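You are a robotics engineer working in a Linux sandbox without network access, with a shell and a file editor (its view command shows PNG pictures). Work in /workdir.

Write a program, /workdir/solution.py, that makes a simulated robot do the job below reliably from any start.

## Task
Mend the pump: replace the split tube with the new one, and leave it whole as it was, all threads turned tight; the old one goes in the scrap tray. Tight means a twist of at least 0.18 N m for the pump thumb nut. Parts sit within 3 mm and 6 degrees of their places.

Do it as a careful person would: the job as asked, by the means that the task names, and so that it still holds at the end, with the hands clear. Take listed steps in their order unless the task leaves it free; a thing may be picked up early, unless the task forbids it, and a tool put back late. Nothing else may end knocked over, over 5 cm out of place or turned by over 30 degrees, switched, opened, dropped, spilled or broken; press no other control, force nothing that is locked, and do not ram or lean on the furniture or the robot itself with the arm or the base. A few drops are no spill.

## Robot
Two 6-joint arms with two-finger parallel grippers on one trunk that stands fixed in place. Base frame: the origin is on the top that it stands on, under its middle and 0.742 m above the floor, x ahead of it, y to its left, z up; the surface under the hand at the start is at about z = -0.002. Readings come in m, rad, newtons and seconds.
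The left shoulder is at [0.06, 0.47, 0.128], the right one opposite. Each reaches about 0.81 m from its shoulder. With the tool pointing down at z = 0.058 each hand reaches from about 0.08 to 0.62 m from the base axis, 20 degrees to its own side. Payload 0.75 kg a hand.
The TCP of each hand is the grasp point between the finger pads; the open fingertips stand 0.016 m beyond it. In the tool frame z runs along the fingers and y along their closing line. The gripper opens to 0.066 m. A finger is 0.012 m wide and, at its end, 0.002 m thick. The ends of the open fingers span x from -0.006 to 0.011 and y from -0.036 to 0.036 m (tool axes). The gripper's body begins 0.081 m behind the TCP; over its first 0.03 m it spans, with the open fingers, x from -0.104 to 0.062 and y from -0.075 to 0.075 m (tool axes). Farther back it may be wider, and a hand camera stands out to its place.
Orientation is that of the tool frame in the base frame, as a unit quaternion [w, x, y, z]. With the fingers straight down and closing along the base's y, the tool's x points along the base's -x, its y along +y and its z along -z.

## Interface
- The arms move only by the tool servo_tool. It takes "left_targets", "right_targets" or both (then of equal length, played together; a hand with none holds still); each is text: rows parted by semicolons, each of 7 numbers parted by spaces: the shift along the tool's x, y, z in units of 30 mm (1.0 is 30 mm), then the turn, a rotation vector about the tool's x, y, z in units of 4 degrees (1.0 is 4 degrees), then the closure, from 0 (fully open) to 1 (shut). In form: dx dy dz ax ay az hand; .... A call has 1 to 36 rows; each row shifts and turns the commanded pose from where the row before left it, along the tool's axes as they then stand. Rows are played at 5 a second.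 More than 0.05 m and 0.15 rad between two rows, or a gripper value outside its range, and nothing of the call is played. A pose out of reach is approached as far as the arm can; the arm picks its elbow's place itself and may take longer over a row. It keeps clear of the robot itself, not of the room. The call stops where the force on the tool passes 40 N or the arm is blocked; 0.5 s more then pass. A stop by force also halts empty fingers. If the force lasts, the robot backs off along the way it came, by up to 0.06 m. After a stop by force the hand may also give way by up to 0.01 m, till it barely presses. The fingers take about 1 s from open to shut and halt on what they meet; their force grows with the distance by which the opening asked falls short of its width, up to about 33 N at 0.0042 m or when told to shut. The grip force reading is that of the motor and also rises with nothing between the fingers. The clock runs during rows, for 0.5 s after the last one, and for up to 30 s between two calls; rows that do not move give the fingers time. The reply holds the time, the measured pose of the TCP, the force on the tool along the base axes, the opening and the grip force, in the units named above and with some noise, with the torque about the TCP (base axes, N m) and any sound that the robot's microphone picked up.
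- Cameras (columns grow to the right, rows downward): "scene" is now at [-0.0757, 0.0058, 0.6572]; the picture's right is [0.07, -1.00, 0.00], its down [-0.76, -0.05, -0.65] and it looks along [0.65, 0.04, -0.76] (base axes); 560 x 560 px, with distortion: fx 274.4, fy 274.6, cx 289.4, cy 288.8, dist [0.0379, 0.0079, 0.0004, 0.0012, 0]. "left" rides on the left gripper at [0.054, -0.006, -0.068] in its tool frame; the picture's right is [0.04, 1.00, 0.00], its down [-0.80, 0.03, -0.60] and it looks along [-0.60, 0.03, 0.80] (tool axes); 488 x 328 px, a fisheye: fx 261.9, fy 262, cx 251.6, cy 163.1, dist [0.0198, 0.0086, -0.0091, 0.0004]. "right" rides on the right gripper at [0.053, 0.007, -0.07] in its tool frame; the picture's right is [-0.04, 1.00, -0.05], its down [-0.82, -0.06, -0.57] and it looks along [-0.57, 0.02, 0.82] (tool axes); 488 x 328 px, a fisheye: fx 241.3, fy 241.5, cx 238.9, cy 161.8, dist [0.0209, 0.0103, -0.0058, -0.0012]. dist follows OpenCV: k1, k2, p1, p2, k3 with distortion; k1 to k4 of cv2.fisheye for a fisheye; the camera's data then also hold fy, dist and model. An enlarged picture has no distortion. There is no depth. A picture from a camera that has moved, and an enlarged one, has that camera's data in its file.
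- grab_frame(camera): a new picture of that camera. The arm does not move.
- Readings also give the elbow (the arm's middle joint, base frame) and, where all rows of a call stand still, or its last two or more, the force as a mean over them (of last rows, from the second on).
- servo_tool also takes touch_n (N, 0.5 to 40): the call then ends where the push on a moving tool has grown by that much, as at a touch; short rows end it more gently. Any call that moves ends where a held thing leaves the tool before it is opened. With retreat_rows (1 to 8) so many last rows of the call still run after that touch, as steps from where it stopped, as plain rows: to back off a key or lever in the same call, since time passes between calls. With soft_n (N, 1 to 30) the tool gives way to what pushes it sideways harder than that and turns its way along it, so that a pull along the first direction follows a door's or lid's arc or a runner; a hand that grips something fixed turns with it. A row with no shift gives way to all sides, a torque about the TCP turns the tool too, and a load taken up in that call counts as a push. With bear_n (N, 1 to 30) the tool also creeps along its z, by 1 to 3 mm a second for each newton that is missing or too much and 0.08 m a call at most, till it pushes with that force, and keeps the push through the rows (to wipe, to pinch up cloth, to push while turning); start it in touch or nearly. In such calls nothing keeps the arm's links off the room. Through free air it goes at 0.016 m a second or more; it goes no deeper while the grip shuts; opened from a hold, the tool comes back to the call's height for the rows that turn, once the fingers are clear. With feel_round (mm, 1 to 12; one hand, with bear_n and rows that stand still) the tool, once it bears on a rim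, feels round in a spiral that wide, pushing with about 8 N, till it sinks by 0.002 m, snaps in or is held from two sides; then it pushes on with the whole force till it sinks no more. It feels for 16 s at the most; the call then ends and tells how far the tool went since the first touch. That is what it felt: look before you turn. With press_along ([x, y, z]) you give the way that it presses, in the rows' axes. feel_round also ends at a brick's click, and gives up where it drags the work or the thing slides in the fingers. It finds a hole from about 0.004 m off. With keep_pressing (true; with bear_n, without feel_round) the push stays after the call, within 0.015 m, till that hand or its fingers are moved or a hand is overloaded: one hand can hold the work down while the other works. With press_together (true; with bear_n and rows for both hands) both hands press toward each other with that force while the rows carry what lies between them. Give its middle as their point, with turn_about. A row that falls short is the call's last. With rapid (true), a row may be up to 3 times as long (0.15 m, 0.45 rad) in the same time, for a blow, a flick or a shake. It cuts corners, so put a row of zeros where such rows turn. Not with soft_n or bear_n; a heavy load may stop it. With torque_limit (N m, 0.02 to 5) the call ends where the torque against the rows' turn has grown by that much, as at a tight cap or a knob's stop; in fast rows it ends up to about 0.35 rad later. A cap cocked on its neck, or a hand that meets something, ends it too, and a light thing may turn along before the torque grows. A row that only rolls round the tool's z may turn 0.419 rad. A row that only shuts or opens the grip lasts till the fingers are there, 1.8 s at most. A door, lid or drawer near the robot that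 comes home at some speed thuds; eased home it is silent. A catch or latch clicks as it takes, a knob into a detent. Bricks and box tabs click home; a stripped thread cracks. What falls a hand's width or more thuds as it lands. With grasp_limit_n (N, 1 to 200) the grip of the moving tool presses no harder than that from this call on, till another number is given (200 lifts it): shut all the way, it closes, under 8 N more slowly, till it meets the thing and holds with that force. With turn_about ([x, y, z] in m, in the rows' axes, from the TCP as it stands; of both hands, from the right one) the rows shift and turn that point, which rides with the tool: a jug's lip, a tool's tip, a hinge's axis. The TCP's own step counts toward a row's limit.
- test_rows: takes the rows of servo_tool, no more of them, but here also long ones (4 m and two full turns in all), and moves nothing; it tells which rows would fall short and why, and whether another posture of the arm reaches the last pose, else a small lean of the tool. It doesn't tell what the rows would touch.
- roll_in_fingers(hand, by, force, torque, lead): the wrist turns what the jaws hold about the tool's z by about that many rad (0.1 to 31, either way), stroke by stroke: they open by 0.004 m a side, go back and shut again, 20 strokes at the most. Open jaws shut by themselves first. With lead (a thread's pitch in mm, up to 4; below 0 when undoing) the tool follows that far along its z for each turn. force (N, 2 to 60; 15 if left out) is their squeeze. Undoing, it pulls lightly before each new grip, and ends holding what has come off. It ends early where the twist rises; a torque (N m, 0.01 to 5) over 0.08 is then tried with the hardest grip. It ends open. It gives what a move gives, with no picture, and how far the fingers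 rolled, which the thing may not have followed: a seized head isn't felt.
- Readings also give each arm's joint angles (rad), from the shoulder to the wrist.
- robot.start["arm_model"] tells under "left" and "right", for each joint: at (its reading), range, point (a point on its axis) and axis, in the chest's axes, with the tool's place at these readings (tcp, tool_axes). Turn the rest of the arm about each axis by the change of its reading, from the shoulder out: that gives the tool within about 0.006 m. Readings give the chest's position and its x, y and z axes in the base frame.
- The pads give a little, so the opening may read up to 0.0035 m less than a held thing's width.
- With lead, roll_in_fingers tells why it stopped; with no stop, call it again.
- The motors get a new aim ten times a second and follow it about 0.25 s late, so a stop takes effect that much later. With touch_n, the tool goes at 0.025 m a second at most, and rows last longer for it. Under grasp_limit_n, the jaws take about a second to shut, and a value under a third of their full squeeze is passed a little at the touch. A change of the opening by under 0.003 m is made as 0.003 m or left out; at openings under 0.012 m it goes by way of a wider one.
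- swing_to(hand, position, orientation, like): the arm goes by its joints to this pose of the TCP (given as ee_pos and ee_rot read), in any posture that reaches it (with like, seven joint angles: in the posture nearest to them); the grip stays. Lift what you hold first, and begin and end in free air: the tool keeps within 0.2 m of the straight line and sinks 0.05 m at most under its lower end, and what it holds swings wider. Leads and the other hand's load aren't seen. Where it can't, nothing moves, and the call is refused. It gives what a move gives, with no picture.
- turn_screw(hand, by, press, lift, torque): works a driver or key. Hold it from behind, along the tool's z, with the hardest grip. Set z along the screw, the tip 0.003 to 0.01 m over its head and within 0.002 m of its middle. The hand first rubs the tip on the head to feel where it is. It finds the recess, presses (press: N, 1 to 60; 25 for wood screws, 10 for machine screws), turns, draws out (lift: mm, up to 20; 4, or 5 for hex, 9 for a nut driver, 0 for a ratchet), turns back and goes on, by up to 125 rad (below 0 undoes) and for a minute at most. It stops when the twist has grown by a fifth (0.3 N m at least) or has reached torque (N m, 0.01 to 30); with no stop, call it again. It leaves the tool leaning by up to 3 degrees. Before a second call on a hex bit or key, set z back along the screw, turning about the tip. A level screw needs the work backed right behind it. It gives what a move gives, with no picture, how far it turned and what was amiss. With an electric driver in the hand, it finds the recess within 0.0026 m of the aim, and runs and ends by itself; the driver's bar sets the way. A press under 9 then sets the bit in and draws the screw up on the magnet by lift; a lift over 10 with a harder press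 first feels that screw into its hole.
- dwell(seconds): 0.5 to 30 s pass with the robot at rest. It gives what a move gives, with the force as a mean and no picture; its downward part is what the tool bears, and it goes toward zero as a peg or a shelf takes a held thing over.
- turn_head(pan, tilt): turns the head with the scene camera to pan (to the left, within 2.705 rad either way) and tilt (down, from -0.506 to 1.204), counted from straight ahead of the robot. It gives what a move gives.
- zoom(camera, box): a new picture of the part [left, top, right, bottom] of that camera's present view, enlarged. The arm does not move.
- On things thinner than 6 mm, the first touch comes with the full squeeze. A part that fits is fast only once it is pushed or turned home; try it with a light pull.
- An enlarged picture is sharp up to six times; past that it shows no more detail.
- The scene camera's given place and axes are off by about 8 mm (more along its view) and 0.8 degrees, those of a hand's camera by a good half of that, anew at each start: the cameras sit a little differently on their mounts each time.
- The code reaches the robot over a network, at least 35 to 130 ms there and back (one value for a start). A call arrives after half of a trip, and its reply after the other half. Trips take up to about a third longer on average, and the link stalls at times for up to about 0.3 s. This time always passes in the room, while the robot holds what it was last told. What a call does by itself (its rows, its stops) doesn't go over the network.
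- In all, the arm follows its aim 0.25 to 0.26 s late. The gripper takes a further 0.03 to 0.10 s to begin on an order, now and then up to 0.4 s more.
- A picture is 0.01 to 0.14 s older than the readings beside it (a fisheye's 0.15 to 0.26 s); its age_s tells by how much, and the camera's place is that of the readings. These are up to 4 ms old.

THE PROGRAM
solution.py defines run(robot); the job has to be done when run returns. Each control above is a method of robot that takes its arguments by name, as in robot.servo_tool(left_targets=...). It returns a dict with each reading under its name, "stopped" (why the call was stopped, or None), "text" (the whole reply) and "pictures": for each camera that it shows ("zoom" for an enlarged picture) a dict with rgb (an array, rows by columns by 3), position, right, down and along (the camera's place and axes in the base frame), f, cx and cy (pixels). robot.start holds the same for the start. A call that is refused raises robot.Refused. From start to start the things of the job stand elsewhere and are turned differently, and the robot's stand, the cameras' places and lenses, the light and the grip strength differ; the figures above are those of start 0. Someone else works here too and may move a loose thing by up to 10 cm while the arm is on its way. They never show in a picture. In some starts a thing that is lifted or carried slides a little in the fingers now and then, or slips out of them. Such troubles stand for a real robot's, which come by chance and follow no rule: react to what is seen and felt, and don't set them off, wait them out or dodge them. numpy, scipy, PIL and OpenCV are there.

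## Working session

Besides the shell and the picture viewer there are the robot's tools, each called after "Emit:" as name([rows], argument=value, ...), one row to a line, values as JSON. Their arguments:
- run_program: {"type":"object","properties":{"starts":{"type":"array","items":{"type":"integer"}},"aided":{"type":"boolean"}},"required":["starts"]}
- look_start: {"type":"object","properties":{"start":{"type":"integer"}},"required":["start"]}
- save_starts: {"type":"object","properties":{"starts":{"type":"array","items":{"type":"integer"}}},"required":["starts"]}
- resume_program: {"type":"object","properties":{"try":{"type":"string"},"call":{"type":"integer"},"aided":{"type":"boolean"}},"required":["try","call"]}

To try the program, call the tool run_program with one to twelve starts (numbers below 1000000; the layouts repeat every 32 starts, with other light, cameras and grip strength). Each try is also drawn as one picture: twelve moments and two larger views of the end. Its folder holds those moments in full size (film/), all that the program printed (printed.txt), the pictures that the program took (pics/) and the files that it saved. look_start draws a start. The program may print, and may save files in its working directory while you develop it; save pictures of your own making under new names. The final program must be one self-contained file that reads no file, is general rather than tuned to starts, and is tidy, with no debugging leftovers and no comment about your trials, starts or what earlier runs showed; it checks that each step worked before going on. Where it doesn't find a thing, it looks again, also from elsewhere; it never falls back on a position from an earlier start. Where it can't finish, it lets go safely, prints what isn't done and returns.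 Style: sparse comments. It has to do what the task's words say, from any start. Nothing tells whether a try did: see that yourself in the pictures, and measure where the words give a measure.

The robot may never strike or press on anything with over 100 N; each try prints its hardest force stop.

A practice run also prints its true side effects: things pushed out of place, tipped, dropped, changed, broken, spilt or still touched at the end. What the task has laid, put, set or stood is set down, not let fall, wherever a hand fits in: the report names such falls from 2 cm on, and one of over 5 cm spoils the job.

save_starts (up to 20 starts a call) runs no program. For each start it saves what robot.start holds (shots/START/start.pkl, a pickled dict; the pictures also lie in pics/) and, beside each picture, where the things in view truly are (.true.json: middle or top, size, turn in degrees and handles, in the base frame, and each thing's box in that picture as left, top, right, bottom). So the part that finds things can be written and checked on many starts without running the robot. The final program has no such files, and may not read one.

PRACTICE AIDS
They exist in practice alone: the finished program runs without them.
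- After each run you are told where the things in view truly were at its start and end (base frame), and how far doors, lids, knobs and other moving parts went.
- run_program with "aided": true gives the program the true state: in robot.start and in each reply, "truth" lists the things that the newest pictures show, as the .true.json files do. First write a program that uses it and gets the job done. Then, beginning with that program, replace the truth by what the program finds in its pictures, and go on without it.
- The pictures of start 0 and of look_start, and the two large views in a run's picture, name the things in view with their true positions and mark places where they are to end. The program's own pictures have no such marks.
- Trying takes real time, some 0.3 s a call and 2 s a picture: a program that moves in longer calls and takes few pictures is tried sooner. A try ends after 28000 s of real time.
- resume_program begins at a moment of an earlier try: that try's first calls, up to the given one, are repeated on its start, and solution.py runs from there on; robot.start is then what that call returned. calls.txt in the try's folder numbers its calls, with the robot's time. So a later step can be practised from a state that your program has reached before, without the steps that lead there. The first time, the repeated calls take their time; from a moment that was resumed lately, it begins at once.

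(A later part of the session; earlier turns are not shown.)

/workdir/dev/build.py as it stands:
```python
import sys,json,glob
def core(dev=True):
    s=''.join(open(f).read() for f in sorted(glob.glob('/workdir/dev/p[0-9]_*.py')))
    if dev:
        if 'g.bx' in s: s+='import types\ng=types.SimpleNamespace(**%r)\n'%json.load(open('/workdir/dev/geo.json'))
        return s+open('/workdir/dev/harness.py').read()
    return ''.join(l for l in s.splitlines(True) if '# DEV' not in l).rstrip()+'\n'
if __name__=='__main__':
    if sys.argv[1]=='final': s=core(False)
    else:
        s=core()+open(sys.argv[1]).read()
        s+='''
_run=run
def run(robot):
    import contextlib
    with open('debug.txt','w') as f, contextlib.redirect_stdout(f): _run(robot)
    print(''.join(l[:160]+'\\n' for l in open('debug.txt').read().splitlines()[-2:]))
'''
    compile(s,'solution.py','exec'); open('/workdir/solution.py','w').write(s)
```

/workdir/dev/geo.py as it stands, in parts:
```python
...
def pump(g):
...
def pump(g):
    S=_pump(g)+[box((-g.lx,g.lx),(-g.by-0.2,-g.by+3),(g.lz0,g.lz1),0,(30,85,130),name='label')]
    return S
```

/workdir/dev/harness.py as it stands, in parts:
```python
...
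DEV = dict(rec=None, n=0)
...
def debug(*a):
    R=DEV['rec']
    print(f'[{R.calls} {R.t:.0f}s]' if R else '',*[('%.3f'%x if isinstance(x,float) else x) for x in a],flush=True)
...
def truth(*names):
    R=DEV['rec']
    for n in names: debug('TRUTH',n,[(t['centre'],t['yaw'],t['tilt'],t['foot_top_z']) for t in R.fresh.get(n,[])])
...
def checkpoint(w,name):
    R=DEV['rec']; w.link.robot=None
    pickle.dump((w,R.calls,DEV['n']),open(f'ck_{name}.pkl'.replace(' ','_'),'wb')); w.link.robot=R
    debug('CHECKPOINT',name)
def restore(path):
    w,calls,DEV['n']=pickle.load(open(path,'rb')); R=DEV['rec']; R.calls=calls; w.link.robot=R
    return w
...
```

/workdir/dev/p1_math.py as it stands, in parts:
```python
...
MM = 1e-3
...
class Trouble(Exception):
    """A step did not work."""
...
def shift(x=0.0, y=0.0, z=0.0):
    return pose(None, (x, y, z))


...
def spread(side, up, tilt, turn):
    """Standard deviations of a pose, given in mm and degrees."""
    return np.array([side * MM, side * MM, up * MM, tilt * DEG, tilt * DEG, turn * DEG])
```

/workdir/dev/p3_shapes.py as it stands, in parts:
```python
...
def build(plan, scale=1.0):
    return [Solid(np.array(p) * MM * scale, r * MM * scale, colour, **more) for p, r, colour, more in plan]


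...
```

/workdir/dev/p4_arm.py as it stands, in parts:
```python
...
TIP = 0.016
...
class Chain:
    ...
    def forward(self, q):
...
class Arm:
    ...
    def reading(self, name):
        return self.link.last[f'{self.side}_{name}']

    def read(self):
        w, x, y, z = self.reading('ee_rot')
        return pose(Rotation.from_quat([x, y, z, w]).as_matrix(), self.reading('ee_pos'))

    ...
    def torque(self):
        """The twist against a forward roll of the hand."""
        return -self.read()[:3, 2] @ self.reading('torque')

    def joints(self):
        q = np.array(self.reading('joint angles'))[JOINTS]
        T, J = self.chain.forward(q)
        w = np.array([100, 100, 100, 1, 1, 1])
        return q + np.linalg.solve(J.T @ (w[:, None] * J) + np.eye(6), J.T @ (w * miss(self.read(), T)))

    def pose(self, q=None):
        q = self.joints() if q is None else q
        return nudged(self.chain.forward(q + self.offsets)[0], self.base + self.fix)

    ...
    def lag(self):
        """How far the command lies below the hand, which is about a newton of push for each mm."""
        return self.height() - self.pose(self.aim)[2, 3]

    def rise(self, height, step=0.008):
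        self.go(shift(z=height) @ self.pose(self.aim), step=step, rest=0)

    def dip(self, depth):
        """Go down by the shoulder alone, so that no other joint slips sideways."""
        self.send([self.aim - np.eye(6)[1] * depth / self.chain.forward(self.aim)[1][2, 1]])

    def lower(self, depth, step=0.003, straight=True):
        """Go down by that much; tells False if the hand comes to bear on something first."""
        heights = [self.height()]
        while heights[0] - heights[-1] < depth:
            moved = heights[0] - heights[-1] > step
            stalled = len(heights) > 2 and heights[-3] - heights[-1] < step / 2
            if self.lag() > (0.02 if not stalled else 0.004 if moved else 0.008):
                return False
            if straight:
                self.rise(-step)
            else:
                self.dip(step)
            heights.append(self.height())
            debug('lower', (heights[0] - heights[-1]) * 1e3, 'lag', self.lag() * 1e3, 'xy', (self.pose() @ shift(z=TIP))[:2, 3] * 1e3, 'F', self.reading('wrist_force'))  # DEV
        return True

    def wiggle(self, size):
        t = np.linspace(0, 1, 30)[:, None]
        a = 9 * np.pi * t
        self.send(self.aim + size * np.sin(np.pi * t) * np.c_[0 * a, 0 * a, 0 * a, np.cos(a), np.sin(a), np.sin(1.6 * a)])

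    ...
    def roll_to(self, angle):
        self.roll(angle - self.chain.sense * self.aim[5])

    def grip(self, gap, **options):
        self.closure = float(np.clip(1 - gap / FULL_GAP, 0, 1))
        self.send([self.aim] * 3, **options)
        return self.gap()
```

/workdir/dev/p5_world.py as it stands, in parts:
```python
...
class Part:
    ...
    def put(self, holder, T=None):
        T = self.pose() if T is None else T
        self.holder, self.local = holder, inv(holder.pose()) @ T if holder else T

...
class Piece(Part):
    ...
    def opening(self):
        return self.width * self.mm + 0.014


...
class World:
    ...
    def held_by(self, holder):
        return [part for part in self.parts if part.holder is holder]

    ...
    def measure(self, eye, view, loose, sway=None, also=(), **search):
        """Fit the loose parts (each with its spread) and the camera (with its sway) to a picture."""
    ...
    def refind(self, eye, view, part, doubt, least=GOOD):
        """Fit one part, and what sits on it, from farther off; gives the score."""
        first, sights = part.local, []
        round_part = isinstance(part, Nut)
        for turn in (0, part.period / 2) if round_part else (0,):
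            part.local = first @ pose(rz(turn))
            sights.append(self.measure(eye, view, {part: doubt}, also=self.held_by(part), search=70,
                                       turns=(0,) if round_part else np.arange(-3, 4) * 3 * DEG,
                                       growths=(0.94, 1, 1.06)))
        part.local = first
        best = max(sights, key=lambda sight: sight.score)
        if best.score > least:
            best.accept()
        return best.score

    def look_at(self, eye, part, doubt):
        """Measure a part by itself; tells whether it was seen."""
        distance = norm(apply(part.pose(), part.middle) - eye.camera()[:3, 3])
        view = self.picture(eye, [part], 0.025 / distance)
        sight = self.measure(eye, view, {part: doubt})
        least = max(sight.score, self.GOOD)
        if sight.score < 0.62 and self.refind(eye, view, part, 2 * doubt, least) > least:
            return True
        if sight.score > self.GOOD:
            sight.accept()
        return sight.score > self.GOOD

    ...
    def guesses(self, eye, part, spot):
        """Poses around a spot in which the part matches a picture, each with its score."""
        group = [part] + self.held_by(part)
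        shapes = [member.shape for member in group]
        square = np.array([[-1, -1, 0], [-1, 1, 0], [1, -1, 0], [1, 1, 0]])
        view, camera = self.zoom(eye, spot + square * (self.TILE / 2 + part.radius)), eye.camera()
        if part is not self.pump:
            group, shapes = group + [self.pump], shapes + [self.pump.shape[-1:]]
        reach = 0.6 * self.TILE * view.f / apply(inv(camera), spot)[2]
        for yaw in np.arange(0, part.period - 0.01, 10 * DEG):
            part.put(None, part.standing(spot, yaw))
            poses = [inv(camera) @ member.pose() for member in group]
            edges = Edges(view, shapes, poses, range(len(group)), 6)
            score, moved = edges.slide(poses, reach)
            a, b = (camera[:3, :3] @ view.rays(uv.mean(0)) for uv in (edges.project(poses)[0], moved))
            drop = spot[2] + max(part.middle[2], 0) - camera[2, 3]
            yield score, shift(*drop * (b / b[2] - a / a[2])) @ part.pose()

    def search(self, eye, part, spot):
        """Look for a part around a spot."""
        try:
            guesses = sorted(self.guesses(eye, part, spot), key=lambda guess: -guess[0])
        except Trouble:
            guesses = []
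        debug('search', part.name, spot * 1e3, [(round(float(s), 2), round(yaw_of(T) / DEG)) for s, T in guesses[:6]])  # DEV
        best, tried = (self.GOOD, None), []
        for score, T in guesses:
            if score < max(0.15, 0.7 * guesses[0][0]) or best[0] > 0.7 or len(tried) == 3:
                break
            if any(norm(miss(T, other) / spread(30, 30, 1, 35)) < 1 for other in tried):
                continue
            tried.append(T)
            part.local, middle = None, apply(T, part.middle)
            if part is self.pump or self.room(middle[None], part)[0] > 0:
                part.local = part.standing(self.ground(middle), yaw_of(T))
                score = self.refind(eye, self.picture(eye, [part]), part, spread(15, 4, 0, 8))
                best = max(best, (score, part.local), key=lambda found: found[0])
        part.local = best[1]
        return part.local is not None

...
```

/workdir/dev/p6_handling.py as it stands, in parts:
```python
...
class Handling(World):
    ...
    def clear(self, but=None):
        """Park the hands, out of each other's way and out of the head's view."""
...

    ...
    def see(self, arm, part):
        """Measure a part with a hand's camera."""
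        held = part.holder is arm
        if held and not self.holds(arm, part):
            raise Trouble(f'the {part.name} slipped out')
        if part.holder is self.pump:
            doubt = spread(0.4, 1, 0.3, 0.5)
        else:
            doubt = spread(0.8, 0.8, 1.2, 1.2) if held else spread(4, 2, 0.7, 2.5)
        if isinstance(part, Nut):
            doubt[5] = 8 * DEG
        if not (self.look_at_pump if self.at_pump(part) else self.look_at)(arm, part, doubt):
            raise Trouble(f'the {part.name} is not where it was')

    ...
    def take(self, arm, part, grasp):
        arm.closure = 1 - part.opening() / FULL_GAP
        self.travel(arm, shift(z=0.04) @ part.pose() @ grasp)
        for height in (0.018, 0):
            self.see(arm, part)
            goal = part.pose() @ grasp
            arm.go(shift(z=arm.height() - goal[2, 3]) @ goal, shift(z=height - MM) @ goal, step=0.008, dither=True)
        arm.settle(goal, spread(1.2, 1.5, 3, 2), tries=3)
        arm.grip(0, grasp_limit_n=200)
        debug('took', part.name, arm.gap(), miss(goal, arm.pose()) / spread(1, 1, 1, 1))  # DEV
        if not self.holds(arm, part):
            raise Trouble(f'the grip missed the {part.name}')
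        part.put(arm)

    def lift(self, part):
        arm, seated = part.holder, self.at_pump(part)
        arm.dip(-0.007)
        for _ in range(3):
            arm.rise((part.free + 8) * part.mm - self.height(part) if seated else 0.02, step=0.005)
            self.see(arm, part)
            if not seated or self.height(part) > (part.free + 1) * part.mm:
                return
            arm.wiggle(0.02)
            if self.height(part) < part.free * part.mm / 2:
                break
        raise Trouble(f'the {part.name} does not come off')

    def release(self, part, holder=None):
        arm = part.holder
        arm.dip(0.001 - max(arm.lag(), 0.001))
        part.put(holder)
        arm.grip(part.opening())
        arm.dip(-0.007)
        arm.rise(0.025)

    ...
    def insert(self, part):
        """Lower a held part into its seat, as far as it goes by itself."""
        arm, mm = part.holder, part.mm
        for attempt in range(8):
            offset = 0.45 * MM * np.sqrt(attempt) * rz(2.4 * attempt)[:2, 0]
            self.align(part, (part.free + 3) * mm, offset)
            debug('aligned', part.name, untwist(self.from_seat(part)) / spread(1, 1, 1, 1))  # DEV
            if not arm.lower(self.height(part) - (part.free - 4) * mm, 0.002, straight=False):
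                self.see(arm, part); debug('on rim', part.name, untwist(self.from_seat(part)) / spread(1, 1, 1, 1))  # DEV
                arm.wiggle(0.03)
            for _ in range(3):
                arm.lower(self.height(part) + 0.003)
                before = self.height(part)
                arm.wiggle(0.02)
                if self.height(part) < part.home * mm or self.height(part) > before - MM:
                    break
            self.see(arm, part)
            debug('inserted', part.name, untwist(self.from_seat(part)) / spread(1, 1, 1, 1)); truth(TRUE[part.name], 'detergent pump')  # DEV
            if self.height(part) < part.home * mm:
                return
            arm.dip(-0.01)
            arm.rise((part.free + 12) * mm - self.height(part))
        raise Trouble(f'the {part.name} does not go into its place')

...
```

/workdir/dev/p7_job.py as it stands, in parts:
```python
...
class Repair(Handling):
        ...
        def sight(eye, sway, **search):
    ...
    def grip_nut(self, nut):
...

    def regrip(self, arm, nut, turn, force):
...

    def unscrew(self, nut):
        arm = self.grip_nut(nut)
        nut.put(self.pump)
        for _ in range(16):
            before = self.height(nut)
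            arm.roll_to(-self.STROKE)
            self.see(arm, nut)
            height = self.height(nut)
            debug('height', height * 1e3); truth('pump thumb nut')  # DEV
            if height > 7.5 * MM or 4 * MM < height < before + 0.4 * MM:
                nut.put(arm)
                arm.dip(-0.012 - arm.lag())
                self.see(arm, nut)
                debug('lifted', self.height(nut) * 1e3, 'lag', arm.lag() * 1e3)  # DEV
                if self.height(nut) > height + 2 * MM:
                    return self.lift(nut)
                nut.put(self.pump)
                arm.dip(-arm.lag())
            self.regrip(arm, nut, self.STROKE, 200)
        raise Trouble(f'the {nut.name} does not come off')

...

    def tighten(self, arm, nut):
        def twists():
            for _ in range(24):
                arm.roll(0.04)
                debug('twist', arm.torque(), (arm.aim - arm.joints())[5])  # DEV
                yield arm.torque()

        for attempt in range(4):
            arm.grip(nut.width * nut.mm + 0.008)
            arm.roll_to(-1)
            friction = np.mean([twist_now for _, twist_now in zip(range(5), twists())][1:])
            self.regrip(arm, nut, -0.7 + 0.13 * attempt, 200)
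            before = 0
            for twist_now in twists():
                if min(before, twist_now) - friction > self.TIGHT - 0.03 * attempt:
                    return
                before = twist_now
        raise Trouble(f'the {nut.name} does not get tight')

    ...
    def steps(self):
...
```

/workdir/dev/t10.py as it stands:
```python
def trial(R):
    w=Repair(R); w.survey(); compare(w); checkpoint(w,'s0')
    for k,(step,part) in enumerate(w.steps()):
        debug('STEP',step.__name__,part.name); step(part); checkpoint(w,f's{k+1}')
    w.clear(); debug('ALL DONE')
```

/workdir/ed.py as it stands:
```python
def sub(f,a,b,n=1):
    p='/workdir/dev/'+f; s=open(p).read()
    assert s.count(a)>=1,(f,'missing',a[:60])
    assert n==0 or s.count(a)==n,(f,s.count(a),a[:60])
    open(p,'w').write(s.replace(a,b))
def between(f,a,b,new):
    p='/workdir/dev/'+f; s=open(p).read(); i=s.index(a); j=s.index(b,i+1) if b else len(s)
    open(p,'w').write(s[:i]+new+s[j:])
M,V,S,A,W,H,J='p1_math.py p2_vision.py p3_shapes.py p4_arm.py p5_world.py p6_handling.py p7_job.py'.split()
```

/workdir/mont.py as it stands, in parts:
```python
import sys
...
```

View /tmp/m.png

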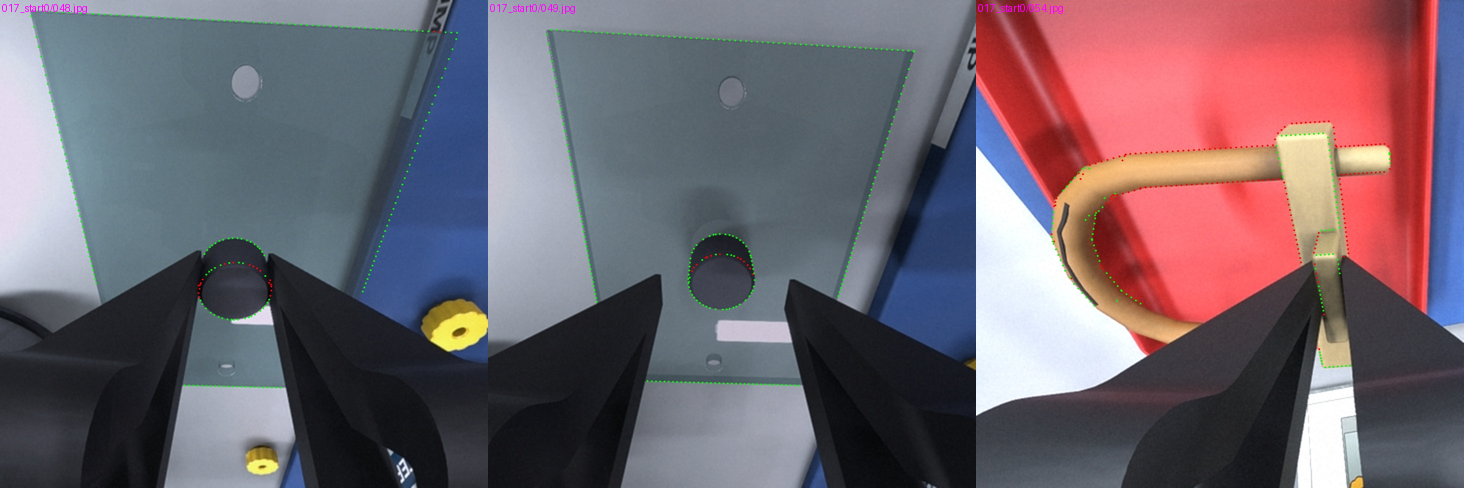

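```bash
cd /workdir && ./d 017_start0 'scrap tray' ; python3 - <<'E'
from ed import *
sub(W,'spread(15, 4, 0, 8)','spread(15, 0, 0, 8)')
sub(W,'''        sight = self.measure(eye, view, {part: doubt})
        least = max(sight.score, self.GOOD)
        if sight.score < 0.62 and self.refind(eye, view, part, 2 * doubt, least) > least:''','''        sight = self.measure(eye, view, {part: doubt}, self.SWAY)
        least = max(sight.score, self.GOOD)
        if sight.score < 0.62 and self.refind(eye, view, part, 2 * doubt, least) > least:''')
sub(W,'''self.measure(eye, view, {part: doubt}, also=self.held_by(part), search=70,''','''self.measure(eye, view, {part: doubt}, sway, self.held_by(part), search=70,''')
sub(W,'''        round_part = isinstance(part, Nut)
''','''        round_part, sway = isinstance(part, Nut), spread(0, 8 if eye is self.head else 2, 0, 0)
''')
sub(W,'''        group = [part] + self.held_by(part)
''','''        group, eye.fix = [part] + self.held_by(part), np.zeros(6)
''')
sub(H,'spread(4, 2, 0.7, 2.5)','spread(5, 0.2, 0.2, 2.5)')
between(A,'    def lower(','    def wiggle(','''    def bear(self, lead):
        """Set how far the shoulder's command lies below it: about a newton for each mm beyond its friction."""
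        lever = -self.chain.forward(self.aim)[1][2, 1]
        self.dip(lead - lever * (self.aim - self.joints())[1])

    def lower(self, depth, step=0.003, straight=True):
        """Go down by that much; tells False if the hand comes to bear on something first."""
        goal, free_lag = self.height() - depth, max(self.lag(), 0.007)
        while self.height() > goal:
            if self.lag() > free_lag + 1.2 * step:
                return False
            before = self.height()
            if straight:
                self.rise(-step)
            else:
                self.dip(step)
            if before - self.height() > 0.7 * step:
                free_lag = min(self.lag(), 0.015)
            debug('lower', (before - self.height()) * 1e3, 'lag', self.lag() * 1e3, 'xy', (self.pose() @ shift(z=TIP))[:2, 3] * 1e3, 'F', self.reading('wrist_force'))  # DEV
        return True

''')
sub(A,'''        """How far the command lies below the hand, which is about a newton of push for each mm."""''','''        """How far the command lies below the hand."""''')
between(J,'    def unscrew(','    def tighten(','''    def comes_free(self, arm, nut):
        """Try a nut with a light pull."""
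        rest, hand = self.height(nut), arm.height()
        nut.put(arm)
        for pull in (0.011, 0.014, 0.017, 0.02):
            if arm.height() < hand + 0.006:
                arm.bear(-pull)
        self.see(arm, nut)
        debug('lifted', self.height(nut) * 1e3, 'lag', arm.lag() * 1e3)  # DEV
        if self.height(nut) > rest + 1.5 * MM:
            return True
        arm.lower(arm.height() - hand, straight=False)
        nut.put(self.pump)
        self.see(arm, nut)
        return False

    def unscrew(self, nut):
        arm = self.grip_nut(nut)
        nut.put(self.pump)
        for _ in range(16):
            before = self.height(nut)
            arm.roll_to(-self.STROKE)
            self.see(arm, nut)
            height = self.height(nut)
            debug('height', height * 1e3); truth('pump thumb nut')  # DEV
            if (height > 7.5 * MM or 4 * MM < height < before + 0.35 * MM) and self.comes_free(arm, nut):
                arm.grip(0, grasp_limit_n=200)
                return self.lift(nut)
            self.regrip(arm, nut, self.STROKE, 12)
        raise Trouble(f'the {nut.name} does not come off')

    def run_down(self, arm, nut):
        """Turn a nut down with a grip so light that it slips when the nut is home."""
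        for _ in range(16):
            before = self.height(nut)
            if before > 4.5 * MM:
                arm.bear(0.004)
            arm.roll_to(self.STROKE)
            twist_now = arm.torque()  # DEV
            self.see(arm, nut)
            debug('height', self.height(nut) * 1e3, 'twist', twist_now, 'lag', arm.lag() * 1e3, 'tips', (arm.height() - TIP - (self.pump.pose() @ nut.seat)[2, 3]) * 1e3); truth('pump thumb nut')  # DEV
            if before < 1.5 * MM and before - 0.4 * MM < self.height(nut) < 1.2 * MM:
                return
            if before > 4.5 * MM:
                arm.bear(-0.001)
            self.regrip(arm, nut, -self.STROKE, 10)
        raise Trouble(f'the {nut.name} does not run down')

''')
sub(H,'''        arm.dip(0.001 - max(arm.lag(), 0.001))
        part.put(holder)
        arm.grip(part.opening())
        arm.dip(-0.007)
''','''        arm.bear(-0.003)
        part.put(holder)
        arm.grip(part.opening())
        arm.bear(-0.012)
''')
sub(H,'''        arm.dip(-0.007)
        for _ in range(3):''','''        arm.bear(-0.011)
        for _ in range(3):''')
sub(H,'arm.dip(-0.01)','arm.bear(-0.013)')
sub(H,'shift(z=height - MM) @ goal','shift(z=height - 2 * MM) @ goal')
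E
cat > dev/t11.py <<'E'
def trial(R):
    w=restore(CK)
    for k,(step,part) in list(enumerate(w.steps()))[FIRST:LAST]:
        debug('STEP',step.__name__,part.name); step(part); checkpoint(w,f's{k+1}')
    w.clear(); debug('ALL DONE')
E
cat > mk.sh <<'E'
#!/bin/bash
# mk.sh run ck first last [trial] : build a resume program with the checkpoint embedded
python3 - "$@" <<'P'
import sys,base64,subprocess,re
run,ck,a,b=sys.argv[1:5]; t=sys.argv[5] if len(sys.argv)>5 else 'dev/t11.py'
data=open(f'/workdir/runs/{run}/ck_{ck}.pkl','rb').read()
open('/tmp/trial.py','w').write(f'import base64\nCK=base64.b64decode({base64.b64encode(data)!r})\nFIRST,LAST={a},{b}\n'+open(t).read())
subprocess.run(['python3','dev/build.py','/tmp/trial.py'])
print([l for l in open(f'/workdir/runs/{run}/debug.txt') if l.replace(' ','_').strip().endswith('CHECKPOINT_'+ck)])
P
E
chmod +x mk.sh; sed -i "s/pickle.load(open(path,'rb'))/pickle.loads(path)/" dev/harness.py
sed -e 's/^    for k,(step/    w.tray.local[2,3]=w.pump.local[2,3]-50*w.pump.mm\n&/' dev/t11.py > /tmp/t11b.py; ./mk.sh 017_start0 s3 3 8 /tmp/t11b.py
```

```text
[28 44s] search scrap tray [365.8 -201.3 14.8] [(0.47, 90), (0.43, 0), (0.42, 100), (0.37, 10), (0.29, 80), (0.29, 170)]
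[29 44s] fit 12 scene 0.60 cam [0 0 0 0 0 0] scrap tray 0.60 [-5.8 -7 -6.9 0 0 4.2]
[30 44s] fit 13 scene 0.34 cam [0 0 0 0 0 0] scrap tray 0.34 [-3.2 -3.9 2 0 0 4.3]
[30 44s] ERR scrap tray [6 2.9 -0.6] yaw -1
['[215 357s] CHECKPOINT s3\n']
```

Emit:
resume_program(try="017_start0", call=215, aided=true)

```text
start 0: the program ran to its end; ended at 597 s after 167 calls; force stops 0; side effects: none; picture: runs/018_start0/film.png
truly, at the start (base frame, m): pump rotor middle [0.316, 0.021, 0.068], turned -77.0 degrees; new tube middle [0.318, 0.197, 0.024], turned -75.0 degrees; pump cover middle [0.312, 0.02, 0.088], turned -77.0 degrees; pump thumb nut middle [0.3, 0.071, 0.09], turned -77.0 degrees; pump thumb nut middle [0.324, -0.03, 0.091], turned 3.0 degrees; split tube middle [0.296, 0.017, 0.075], turned -77.0 degrees; scrap tray top [0.396, -0.193, 0.013], turned 95.0 degrees; detergent pump middle [0.312, 0.021, 0.053], turned -77.0 degrees; scrap tray middle [0.396, -0.193, 0.021], turned 95.0 degrees; detergent pump board middle [0.33, 0.025, 0.009], turned -77.0 degrees; detergent pump leaflet middle [0.597, 0.032, 0.13], turned -77.0 degrees
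truly, at the end (base frame, m): pump rotor middle [0.316, 0.02, 0.068], turned -77.0 degrees; new tube middle [0.296, 0.015, 0.075], turned -77.0 degrees; pump cover middle [0.313, 0.019, 0.088], turned -77.0 degrees; pump thumb nut middle [0.295, 0.111, 0.016], turned -2.0 degrees; pump thumb nut middle [0.2, -0.061, 0.005], turned 118.0 degrees; split tube middle [0.397, -0.19, 0.028], turned -175.0 degrees; scrap tray top [0.396, -0.193, 0.013], turned 95.0 degrees; detergent pump middle [0.312, 0.019, 0.053], turned -77.0 degrees; detergent pump board middle [0.33, 0.024, 0.009], turned -77.0 degrees; scrap tray middle [0.396, -0.193, 0.021], turned 95.0 degrees; detergent pump leaflet middle [0.597, 0.032, 0.13], turned -77.0 degrees
<run_path>.Trouble: the left nut is not where it was
[382 597s] real time 317 cpu 7
```

```bash
cd /workdir && W=170 ./d 018_start0 | grep -v 'lower\|File\|~\|\^' | sed -n '8,200p' | sed -E 's/cam \[[^]]*\]//'
```

```text
[224 374s] took split tube 0.005 [0.1 0.1 -1.1 0.3 -0.3 0.1]
[227 377s] fit 52 right 0.74  pump 0.76 [-0.2 0 0 0 0 0] split tube 0.71 [-0.3 -0.5 0 0.1 0 -0.1]
[229 382s] fit 53 right 0.89  split tube 0.89 [0.1 -0.1 -0.7 0.1 0.2 -0.1]
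[230 382s] fit 54 right 0.55  scrap tray 0.55 [-0.8 2.5 -0.1 0 0 0.2]
[230 382s] fit 55 right 0.55  scrap tray 0.55 [-0.3 2.5 -0.2 -0.2 -0.1 0.3]
[238 390s] touched split tube [0.4 5.2 -0.5]
[243 394s] fit 56 right 0.59  split tube 0.59 [0.5 0.3 0 0 0 -0.3]
[243 394s] fit 57 right 0.63  split tube 0.63 [0.5 0.5 -0.1 0.3 0 -0.3]
[243 394s] CHECKPOINT s4
[243 394s] STEP put_in new tube
[243 394s] plan new tube left cost 0.619 grasp 0 to [315.3 23.6 64.4]
[246 400s] fit 58 left 0.93  new tube 0.93 [-0.8 0.5 0 -0.1 0 -0.2]
[248 403s] fit 59 left 0.91  new tube 0.91 [0.1 0.1 0 0 0 0]
[249 406s] settle [-1.4 2.9 -2.4 0.7 0.3 0.2] [0.3 7.4 6.9 -4.8 -0.8 5.8]
[250 408s] settle [-0.2 -0.8 -1.1 -0.3 -0.1 0.1] [0.4 8.8 6.1 -0.3 -6.7 5.1]
[251 409s] took new tube 0.005 [-0.5 -0.7 -1 -0.3 0 0.2]
[254 412s] fit 60 left 0.85  new tube 0.85 [0 0.3 -0.1 0.1 0.1 -0.2]
[255 415s] CHECKPOINT over_new tube
[256 415s] fit 61 left 0.60  pump 0.57 [0.2 0 0 0 0 0] new tube 0.66 [0 -0.3 0 0.1 0 0]
[258 418s] fit 62 left 0.62  pump 0.55 [0.1 0 0 0 0 0] new tube 0.72 [0 0.1 -0.1 -0.1 -0.1 -0.1]
[258 418s] settle [-2.6 -0.3 -3.4 0.1 0.4 -0.1] [2 0.6 10 6.7 -8.3 -0.5]
[259 420s] settle [-0.8 -0.2 -1.1 0.1 -0.1 0.1] [2.2 2.5 6.9 6.7 -5.6 1.2]
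[260 422s] settle [0.1 1.4 -0.2 0.5 -0.3 -0.1] [2.6 3.2 5.4 2.1 1.1 -0.9]
[261 424s] settle [0.1 0 0.1 0.1 -0.3 0] [2.1 3 5.3 3.3 -0.4 -0.5]
[262 424s] fit 63 left 0.75  pump 0.66 [0.1 0 0 0 0 0] new tube 0.87 [0 0 0 0 0.1 0]
[262 424s] settle [0.1 -0.2 0.1 0 -0.4 0.1] [2.1 3 5.3 3.3 -0.4 -0.5]
[262 424s] aligned new tube [-0.2 -0.1 21 -0.4 0.1 -0.1]
[267 427s] fit 64 left 0.75  pump 0.67 [0.1 0.1 0 0 0 0] new tube 0.85 [0 0.1 0 0 -0.1 0]
[267 427s] on rim new tube [-0.4 0.7 19.2 -0.2 0.2 -0.1]
[273 444s] fit 65 left 0.71  pump 0.68 [0.1 0 0 0 0 -0.1] new tube 0.76 [0.1 0.2 -0.1 -0.2 0.7 -0.1]
[273 444s] inserted new tube [0.5 -2.3 9.3 -0.7 0.9 -0.3]
[273 444s] TRUTH new tube [([0.293, 0.015, 0.084], -78.0, 1, [0.066, 0.102])]
[273 444s] TRUTH detergent pump [([0.312, 0.02, 0.053], -77.0, 0, [0.009, 0.098])]
[276 446s] fit 66 left 0.76  pump 0.68 [0 0 0 0 0 -0.1] new tube 0.86 [0 -0.2 0.2 0 0.2 0]
[278 449s] fit 67 left 0.76  pump 0.71 [0.1 0.1 0 0 0 0] new tube 0.84 [0 0.1 0 -0.1 0 -0.1]
[278 449s] settle [0.4 -0.2 5.6 -0.8 -0.1 0.3] [-2.8 -12.7 2.2 7 0.4 1.2]
[279 451s] settle [0.2 -0.2 4.8 -0.6 0 -0.1] [-2.2 -17.4 -0.5 5.5 4 -1.3]
[280 453s] settle [1 -1.5 1.4 -0.6 0.1 0.1] [-3.4 -16.7 -1.4 7 -2.5 -0.8]
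[281 455s] settle [0.6 1.1 -0.8 0.2 0.2 0] [-3.5 -14.6 -0.7 3.1 1.9 0]
[282 457s] settle [-0.1 0.2 -2.6 -0.1 0.4 0] [-3.5 -13 4.4 4.5 -4.1 -0.6]
[284 458s] fit 68 left 0.65  pump 0.60 [0 0 0 0 0 0] new tube 0.72 [0 0 -0.1 0.1 -0.1 0]
[284 458s] settle [-0.2 0.6 -2.6 0.2 0.6 -0.1] [-3.3 -9.4 4.3 2.3 -4.3 -1.9]
[285 461s] settle [-1.1 0.3 -2.4 0.1 0.8 0] [-3.5 -5.9 3.9 6.4 -2.3 -2.3]
[286 463s] settle [0.4 -0.5 -1.2 -0.1 0.4 0.1] [-3.5 -2.5 -0.2 4.4 -1.6 -0.2]
[287 464s] settle [0.3 -1.4 -1.2 -0.4 0.5 0.1] [-3.7 -1.4 0.9 6.5 -8.2 0.7]
[288 466s] settle [0.1 0.6 -1.2 0.2 0.5 -0.1] [-3.6 1 -0.3 4.6 -3.4 -1.4]
[290 468s] fit 69 left 0.65  pump 0.61 [0 0.1 0 0 0 0] new tube 0.71 [0 0 0 0 0 0]
[290 468s] settle [0 0.4 -1.1 0.1 0.6 0.1] [-3.4 2.7 -0.1 5.3 -2.5 1.1]
[291 470s] settle [0.6 -0.5 -0.7 -0.2 0.4 -0.1] [-3.6 3.5 -0.3 4.7 -6.1 -0.5]
[292 472s] settle [-1.1 1.5 -0.5 0.3 0.8 -0.1] [-3.4 3.8 0 6.2 2 -1.1]
[293 474s] settle [-0.3 -0.2 0.3 -0.3 0.5 0.1] [-3.2 0.9 3.3 7 -3.6 0.5]
[293 474s] aligned new tube [-0.3 0.7 21.6 0.6 0.1 -0.1]
[298 477s] fit 70 left 0.69  pump 0.62 [0 0 0 0 0 0] new tube 0.80 [0 0 0.1 0 0 0]
[298 477s] on rim new tube [0.6 0.6 19.7 0.5 0.3 -0.1]
[303 492s] fit 71 left 0.62  pump 0.53 [0.2 0.1 0 0 0 0.3] new tube 0.77 [0 0 0 0.5 0.1 -0.1]
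[303 492s] inserted new tube [0.9 5.5 20.2 1.5 -0.4 -0.3]
[303 492s] TRUTH new tube [([0.301, 0.017, 0.094], -77.0, 1, [0.076, 0.112])]
[303 492s] TRUTH detergent pump [([0.312, 0.02, 0.053], -77.0, 0, [0.009, 0.098])]
[306 495s] fit 72 left 0.67  pump 0.58 [0.2 0 0 0 0 0.1] new tube 0.80 [-0.1 -0.1 0 0 -0.1 0]
[308 498s] fit 73 left 0.63  pump 0.57 [0 0 0 0 0 0.1] new tube 0.73 [0.1 0 0 -0.2 0.1 0.1]
[308 498s] settle [-1.1 1.2 -3 0.3 0.1 0] [0.1 3.2 4.9 2.8 -0.3 -0.5]
[309 500s] settle [0.5 -1.7 -0.6 -0.6 -0.4 0] [0.1 3.1 4 3.2 -8.6 -0.6]
[310 502s] settle [-0.8 0.6 -0.1 -0.2 0 0.2] [-0.4 2.5 4.7 6.2 -3.3 1.5]
[311 503s] settle [-0.2 -0.8 0.5 -0.5 -0.3 0.1] [0.3 1 5.3 6.1 -7.6 3.7]
[312 505s] settle [0.2 1 0.9 -0.2 -0.5 -0.1] [0.2 -2 7.9 3 -5.9 2.3]
[314 507s] fit 74 left 0.72  pump 0.65 [0 0 0 0 0 0] new tube 0.83 [0.1 0 0.1 -0.2 0.2 0]
[314 507s] settle [0 0.1 0.9 -0.6 -0.7 -0.2] [0.4 -3.7 8.5 3.7 -6.8 1.3]
[314 507s] aligned new tube [0 -0.7 20 -0.6 0.7 0.2]
[327 523s] fit 75 left 0.65  pump 0.63 [0.1 0 0 0 0 0.1] new tube 0.69 [0 0.1 0.2 0.4 -0.6 -0.3]
[327 523s] inserted new tube [0.7 -0.4 0.4 -0.1 0.4 -0.2]
[327 523s] TRUTH new tube [([0.296, 0.015, 0.075], -77.0, 0, [0.058, 0.092])]
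[327 523s] TRUTH detergent pump [([0.312, 0.02, 0.053], -77.0, 0, [0.009, 0.098])]
[332 528s] fit 76 left 0.67  pump 0.65 [0.1 0 0 0 0 0] new tube 0.70 [0 0.1 0.1 -0.1 -0.1 0.2]
[332 528s] seated new tube [0.7 -0.4 0.5 -0.2 0.3 -0.1]
[332 528s] CHECKPOINT s5
[332 528s] STEP put_in cover
[332 528s] plan cover left cost 1.167 grasp 0 to [315.9 22.2 82.9]
[334 531s] fit 77 left 0.98  cover 0.98 [0.1 0.4 0 0 0 0]
[336 534s] fit 78 left 0.98  cover 0.98 [-0.3 0.2 0 0 0 0]
[337 537s] settle [-3 2.6 -1.6 0.5 0.6 -0.1] [2.1 5.7 7.2 10.3 -2.5 -5.7]
[338 539s] settle [-0.7 0.7 -0.4 0.1 -0.1 -0.2] [2.9 6.8 5.2 7.6 0.3 -5.5]
[339 540s] took cover 0.021 [-0.6 0.7 -0.4 0.1 -0.1 -0.2]
[342 543s] fit 79 left 0.93  cover 0.93 [0.2 0.3 -0.1 0.1 0 0.1]
[343 546s] CHECKPOINT over_cover
[344 546s] fit 80 left 0.82  pump 0.76 [0.1 0.1 0 0 0 0] cover 0.92 [0 0.1 0 -0.2 -0.1 0] new tube 0.81 
[346 549s] fit 81 left 0.75  pump 0.70 [0.2 0 0 0 0 0] cover 0.82 [0 0.1 0 -0.1 0.1 0] new tube 0.74 
[346 549s] settle [-1.4 -0.6 -2.1 -0.3 0 -0.1] [0.7 -3.2 11.4 3.4 -9.3 -0.1]
[347 551s] settle [0 -0.5 -0.6 -0.4 -0.4 0] [0.5 -3.2 11.3 2.8 -11.4 0.8]
[348 553s] settle [0.5 0 0.7 -0.3 -0.6 0.1] [0.6 -5 11.4 0.3 -11.8 3.1]
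[349 555s] settle [0.4 -1 0.4 -0.6 -0.5 0] [0.3 -5.4 11.3 2.2 -16 2.7]
[350 556s] settle [-0.1 0.4 0.3 -0.3 -0.4 -0.1] [0.3 -6.3 12.3 1.5 -13.9 1.5]
[351 556s] fit 82 left 0.76  pump 0.72 [0.1 0 0 0 0 0] cover 0.81 [0 0 0 0 0 0] new tube 0.76 
[351 556s] settle [-0.2 0.9 0.5 -0.1 -0.4 -0.1] [0.3 -6.3 12.3 1.5 -13.9 1.5]
[352 559s] settle [-0.2 1 0.5 -0.1 -0.4 -0.1] [0.2 -6.7 11.8 0.5 -10.1 0.4]
[353 560s] settle [0 0.5 0.5 -0.2 -0.4 0] [0.4 -7.7 12.1 -0.7 -10 1.4]
[354 562s] settle [0 -0.8 0.2 -0.5 -0.5 0] [0.6 -7.9 12.6 0.6 -14 1.6]
[355 564s] settle [-0.4 -0.3 0.3 -0.4 -0.4 -0.1] [1.2 -8.4 12.7 1 -13.6 0.6]
[357 566s] fit 83 left 0.75  pump 0.71 [0 0 0 0 0 0] cover 0.80 [0 0 0 0 0 0] new tube 0.75 
[357 566s] settle [-0.6 0.8 -0.4 -0.2 -0.3 0.1] [0.6 -9 14.9 2.1 -12.2 0.6]
[358 568s] settle [0.2 -0.4 -0.6 -0.4 -0.5 0.1] [1 -8.3 15.4 1.1 -16 2.5]
[359 570s] settle [0.6 0.6 -0.5 -0.3 -0.6 0.1] [0.4 -9.1 17.8 -1.2 -17 2.5]
[360 572s] settle [0.1 0.1 -0.6 -0.4 -0.5 -0.1] [0.5 -8.2 17.7 -1.1 -17 -0.3]
[360 572s] aligned cover [0.1 -0.2 23.4 -0.4 0.5 0.1]
[375 589s] fit 84 left 0.54  pump 0.54 [0.1 0.1 0 0 0 -0.2] cover 0.47 [1.7 -0.2 0 0.1 -0.5 -0.4] new tube 0.62 
[375 589s] inserted cover [2.7 0.6 -0.1 -0.4 0 -0.1]
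[375 589s] TRUTH pump cover [([0.313, 0.019, 0.088], -77.0, 0, [0.079, 0.098])]
[375 589s] TRUTH detergent pump [([0.312, 0.019, 0.053], -77.0, 0, [0.009, 0.098])]
[380 594s] fit 85 left 0.63  pump 0.64 [0 0 0 0 0 -0.1] cover 0.54 [-0.1 0.2 0.3 0.1 0 0] new tube 0.76 
[380 594s] seated cover [2.6 0.7 0.2 -0.3 0 -0.1]
[380 594s] CHECKPOINT s6
[380 594s] STEP put_on_nut left nut
[380 594s] plan left nut left cost 1.482 grasp 6 to [305.1 72.1 87.3]
[382 597s] fit 86 left 0.00  left nut 0.00 [0 0 0 0 0 0]
[382 597s] fit 87 left 0.00  left nut 0.00 [-1.2 -0.1 0 0 0 0]
[382 597s] fit 88 left 0.00  left nut 0.00 [-0.8 -0.2 0 0 0 0]
Traceback (most recent call last):
<run_path>.Trouble: the left nut is not where it was
[382 597s] real time 317 cpu 7
```

```bash
cd /workdir && python3 mont.py /tmp/m.png 3 0.6 runs/018_start0/fits/0{64,65,76,83,84,85}.jpg; ./d 018_start0 'lower' | sed -n '8,12p;30,50p'
```

```text
[264 426s] lower 1.478 lag 5.645 xy [265.6 13.3] F [0.4, 1.2, 1.9]
[265 426s] lower 0.286 lag 7.387 xy [265.6 13.3] F [-2.7, 6.0, 2.3]
[266 427s] lower -0.000 lag 9.415 xy [265.7 13.2] F [-1.5, 0.7, 7.8]
[269 435s] lower 2.769 lag 3.184 xy [261.7 12.1] F [1.9, -4.6, 2.1]
[270 436s] lower 0.097 lag 6.086 xy [261.8 11.6] F [1.2, -5.1, 5.1]
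[325 516s] lower 0.668 lag 10.426 xy [264.9 10.6] F [1.8, -2.9, 12.4]
[361 573s] lower 0.145 lag 2.920 xy [317 19.9] F [-2.7, 2.9, -0.1]
[362 573s] lower 0.605 lag 4.341 xy [316.8 20] F [-1.2, 1.7, 0.1]
[363 574s] lower 1.489 lag 4.878 xy [317.4 20.5] F [-1.8, 4.0, 0.2]
[364 575s] lower 1.460 lag 5.444 xy [317 20.4] F [-5.9, 9.8, -1.4]
[365 576s] lower 4.653 lag 2.818 xy [316.5 21.4] F [-4.3, 8.8, -1.7]
[366 577s] lower 0.618 lag 5.200 xy [317.2 20.5] F [1.2, -1.8, 3.2]
[367 578s] lower 2.978 lag 5.222 xy [317.2 20.7] F [1.5, -0.7, 3.7]
[368 578s] lower 1.210 lag 7.012 xy [317.3 20.5] F [0.4, 0.8, 4.7]
[369 579s] lower 4.785 lag 5.227 xy [317.3 20.8] F [1.5, -1.7, 2.9]
[370 580s] lower 1.772 lag 6.454 xy [317.5 20.3] F [0.5, -1.1, 3.2]
[371 581s] lower 2.415 lag 7.039 xy [317.2 20.6] F [1.9, -1.7, 5.6]
[372 582s] lower 0.803 lag 9.236 xy [317.4 20.6] F [2.4, -5.1, 12.2]
[373 583s] lower 0.297 lag 11.939 xy [317.3 20.5] F [3.3, -4.8, 13.2]
```

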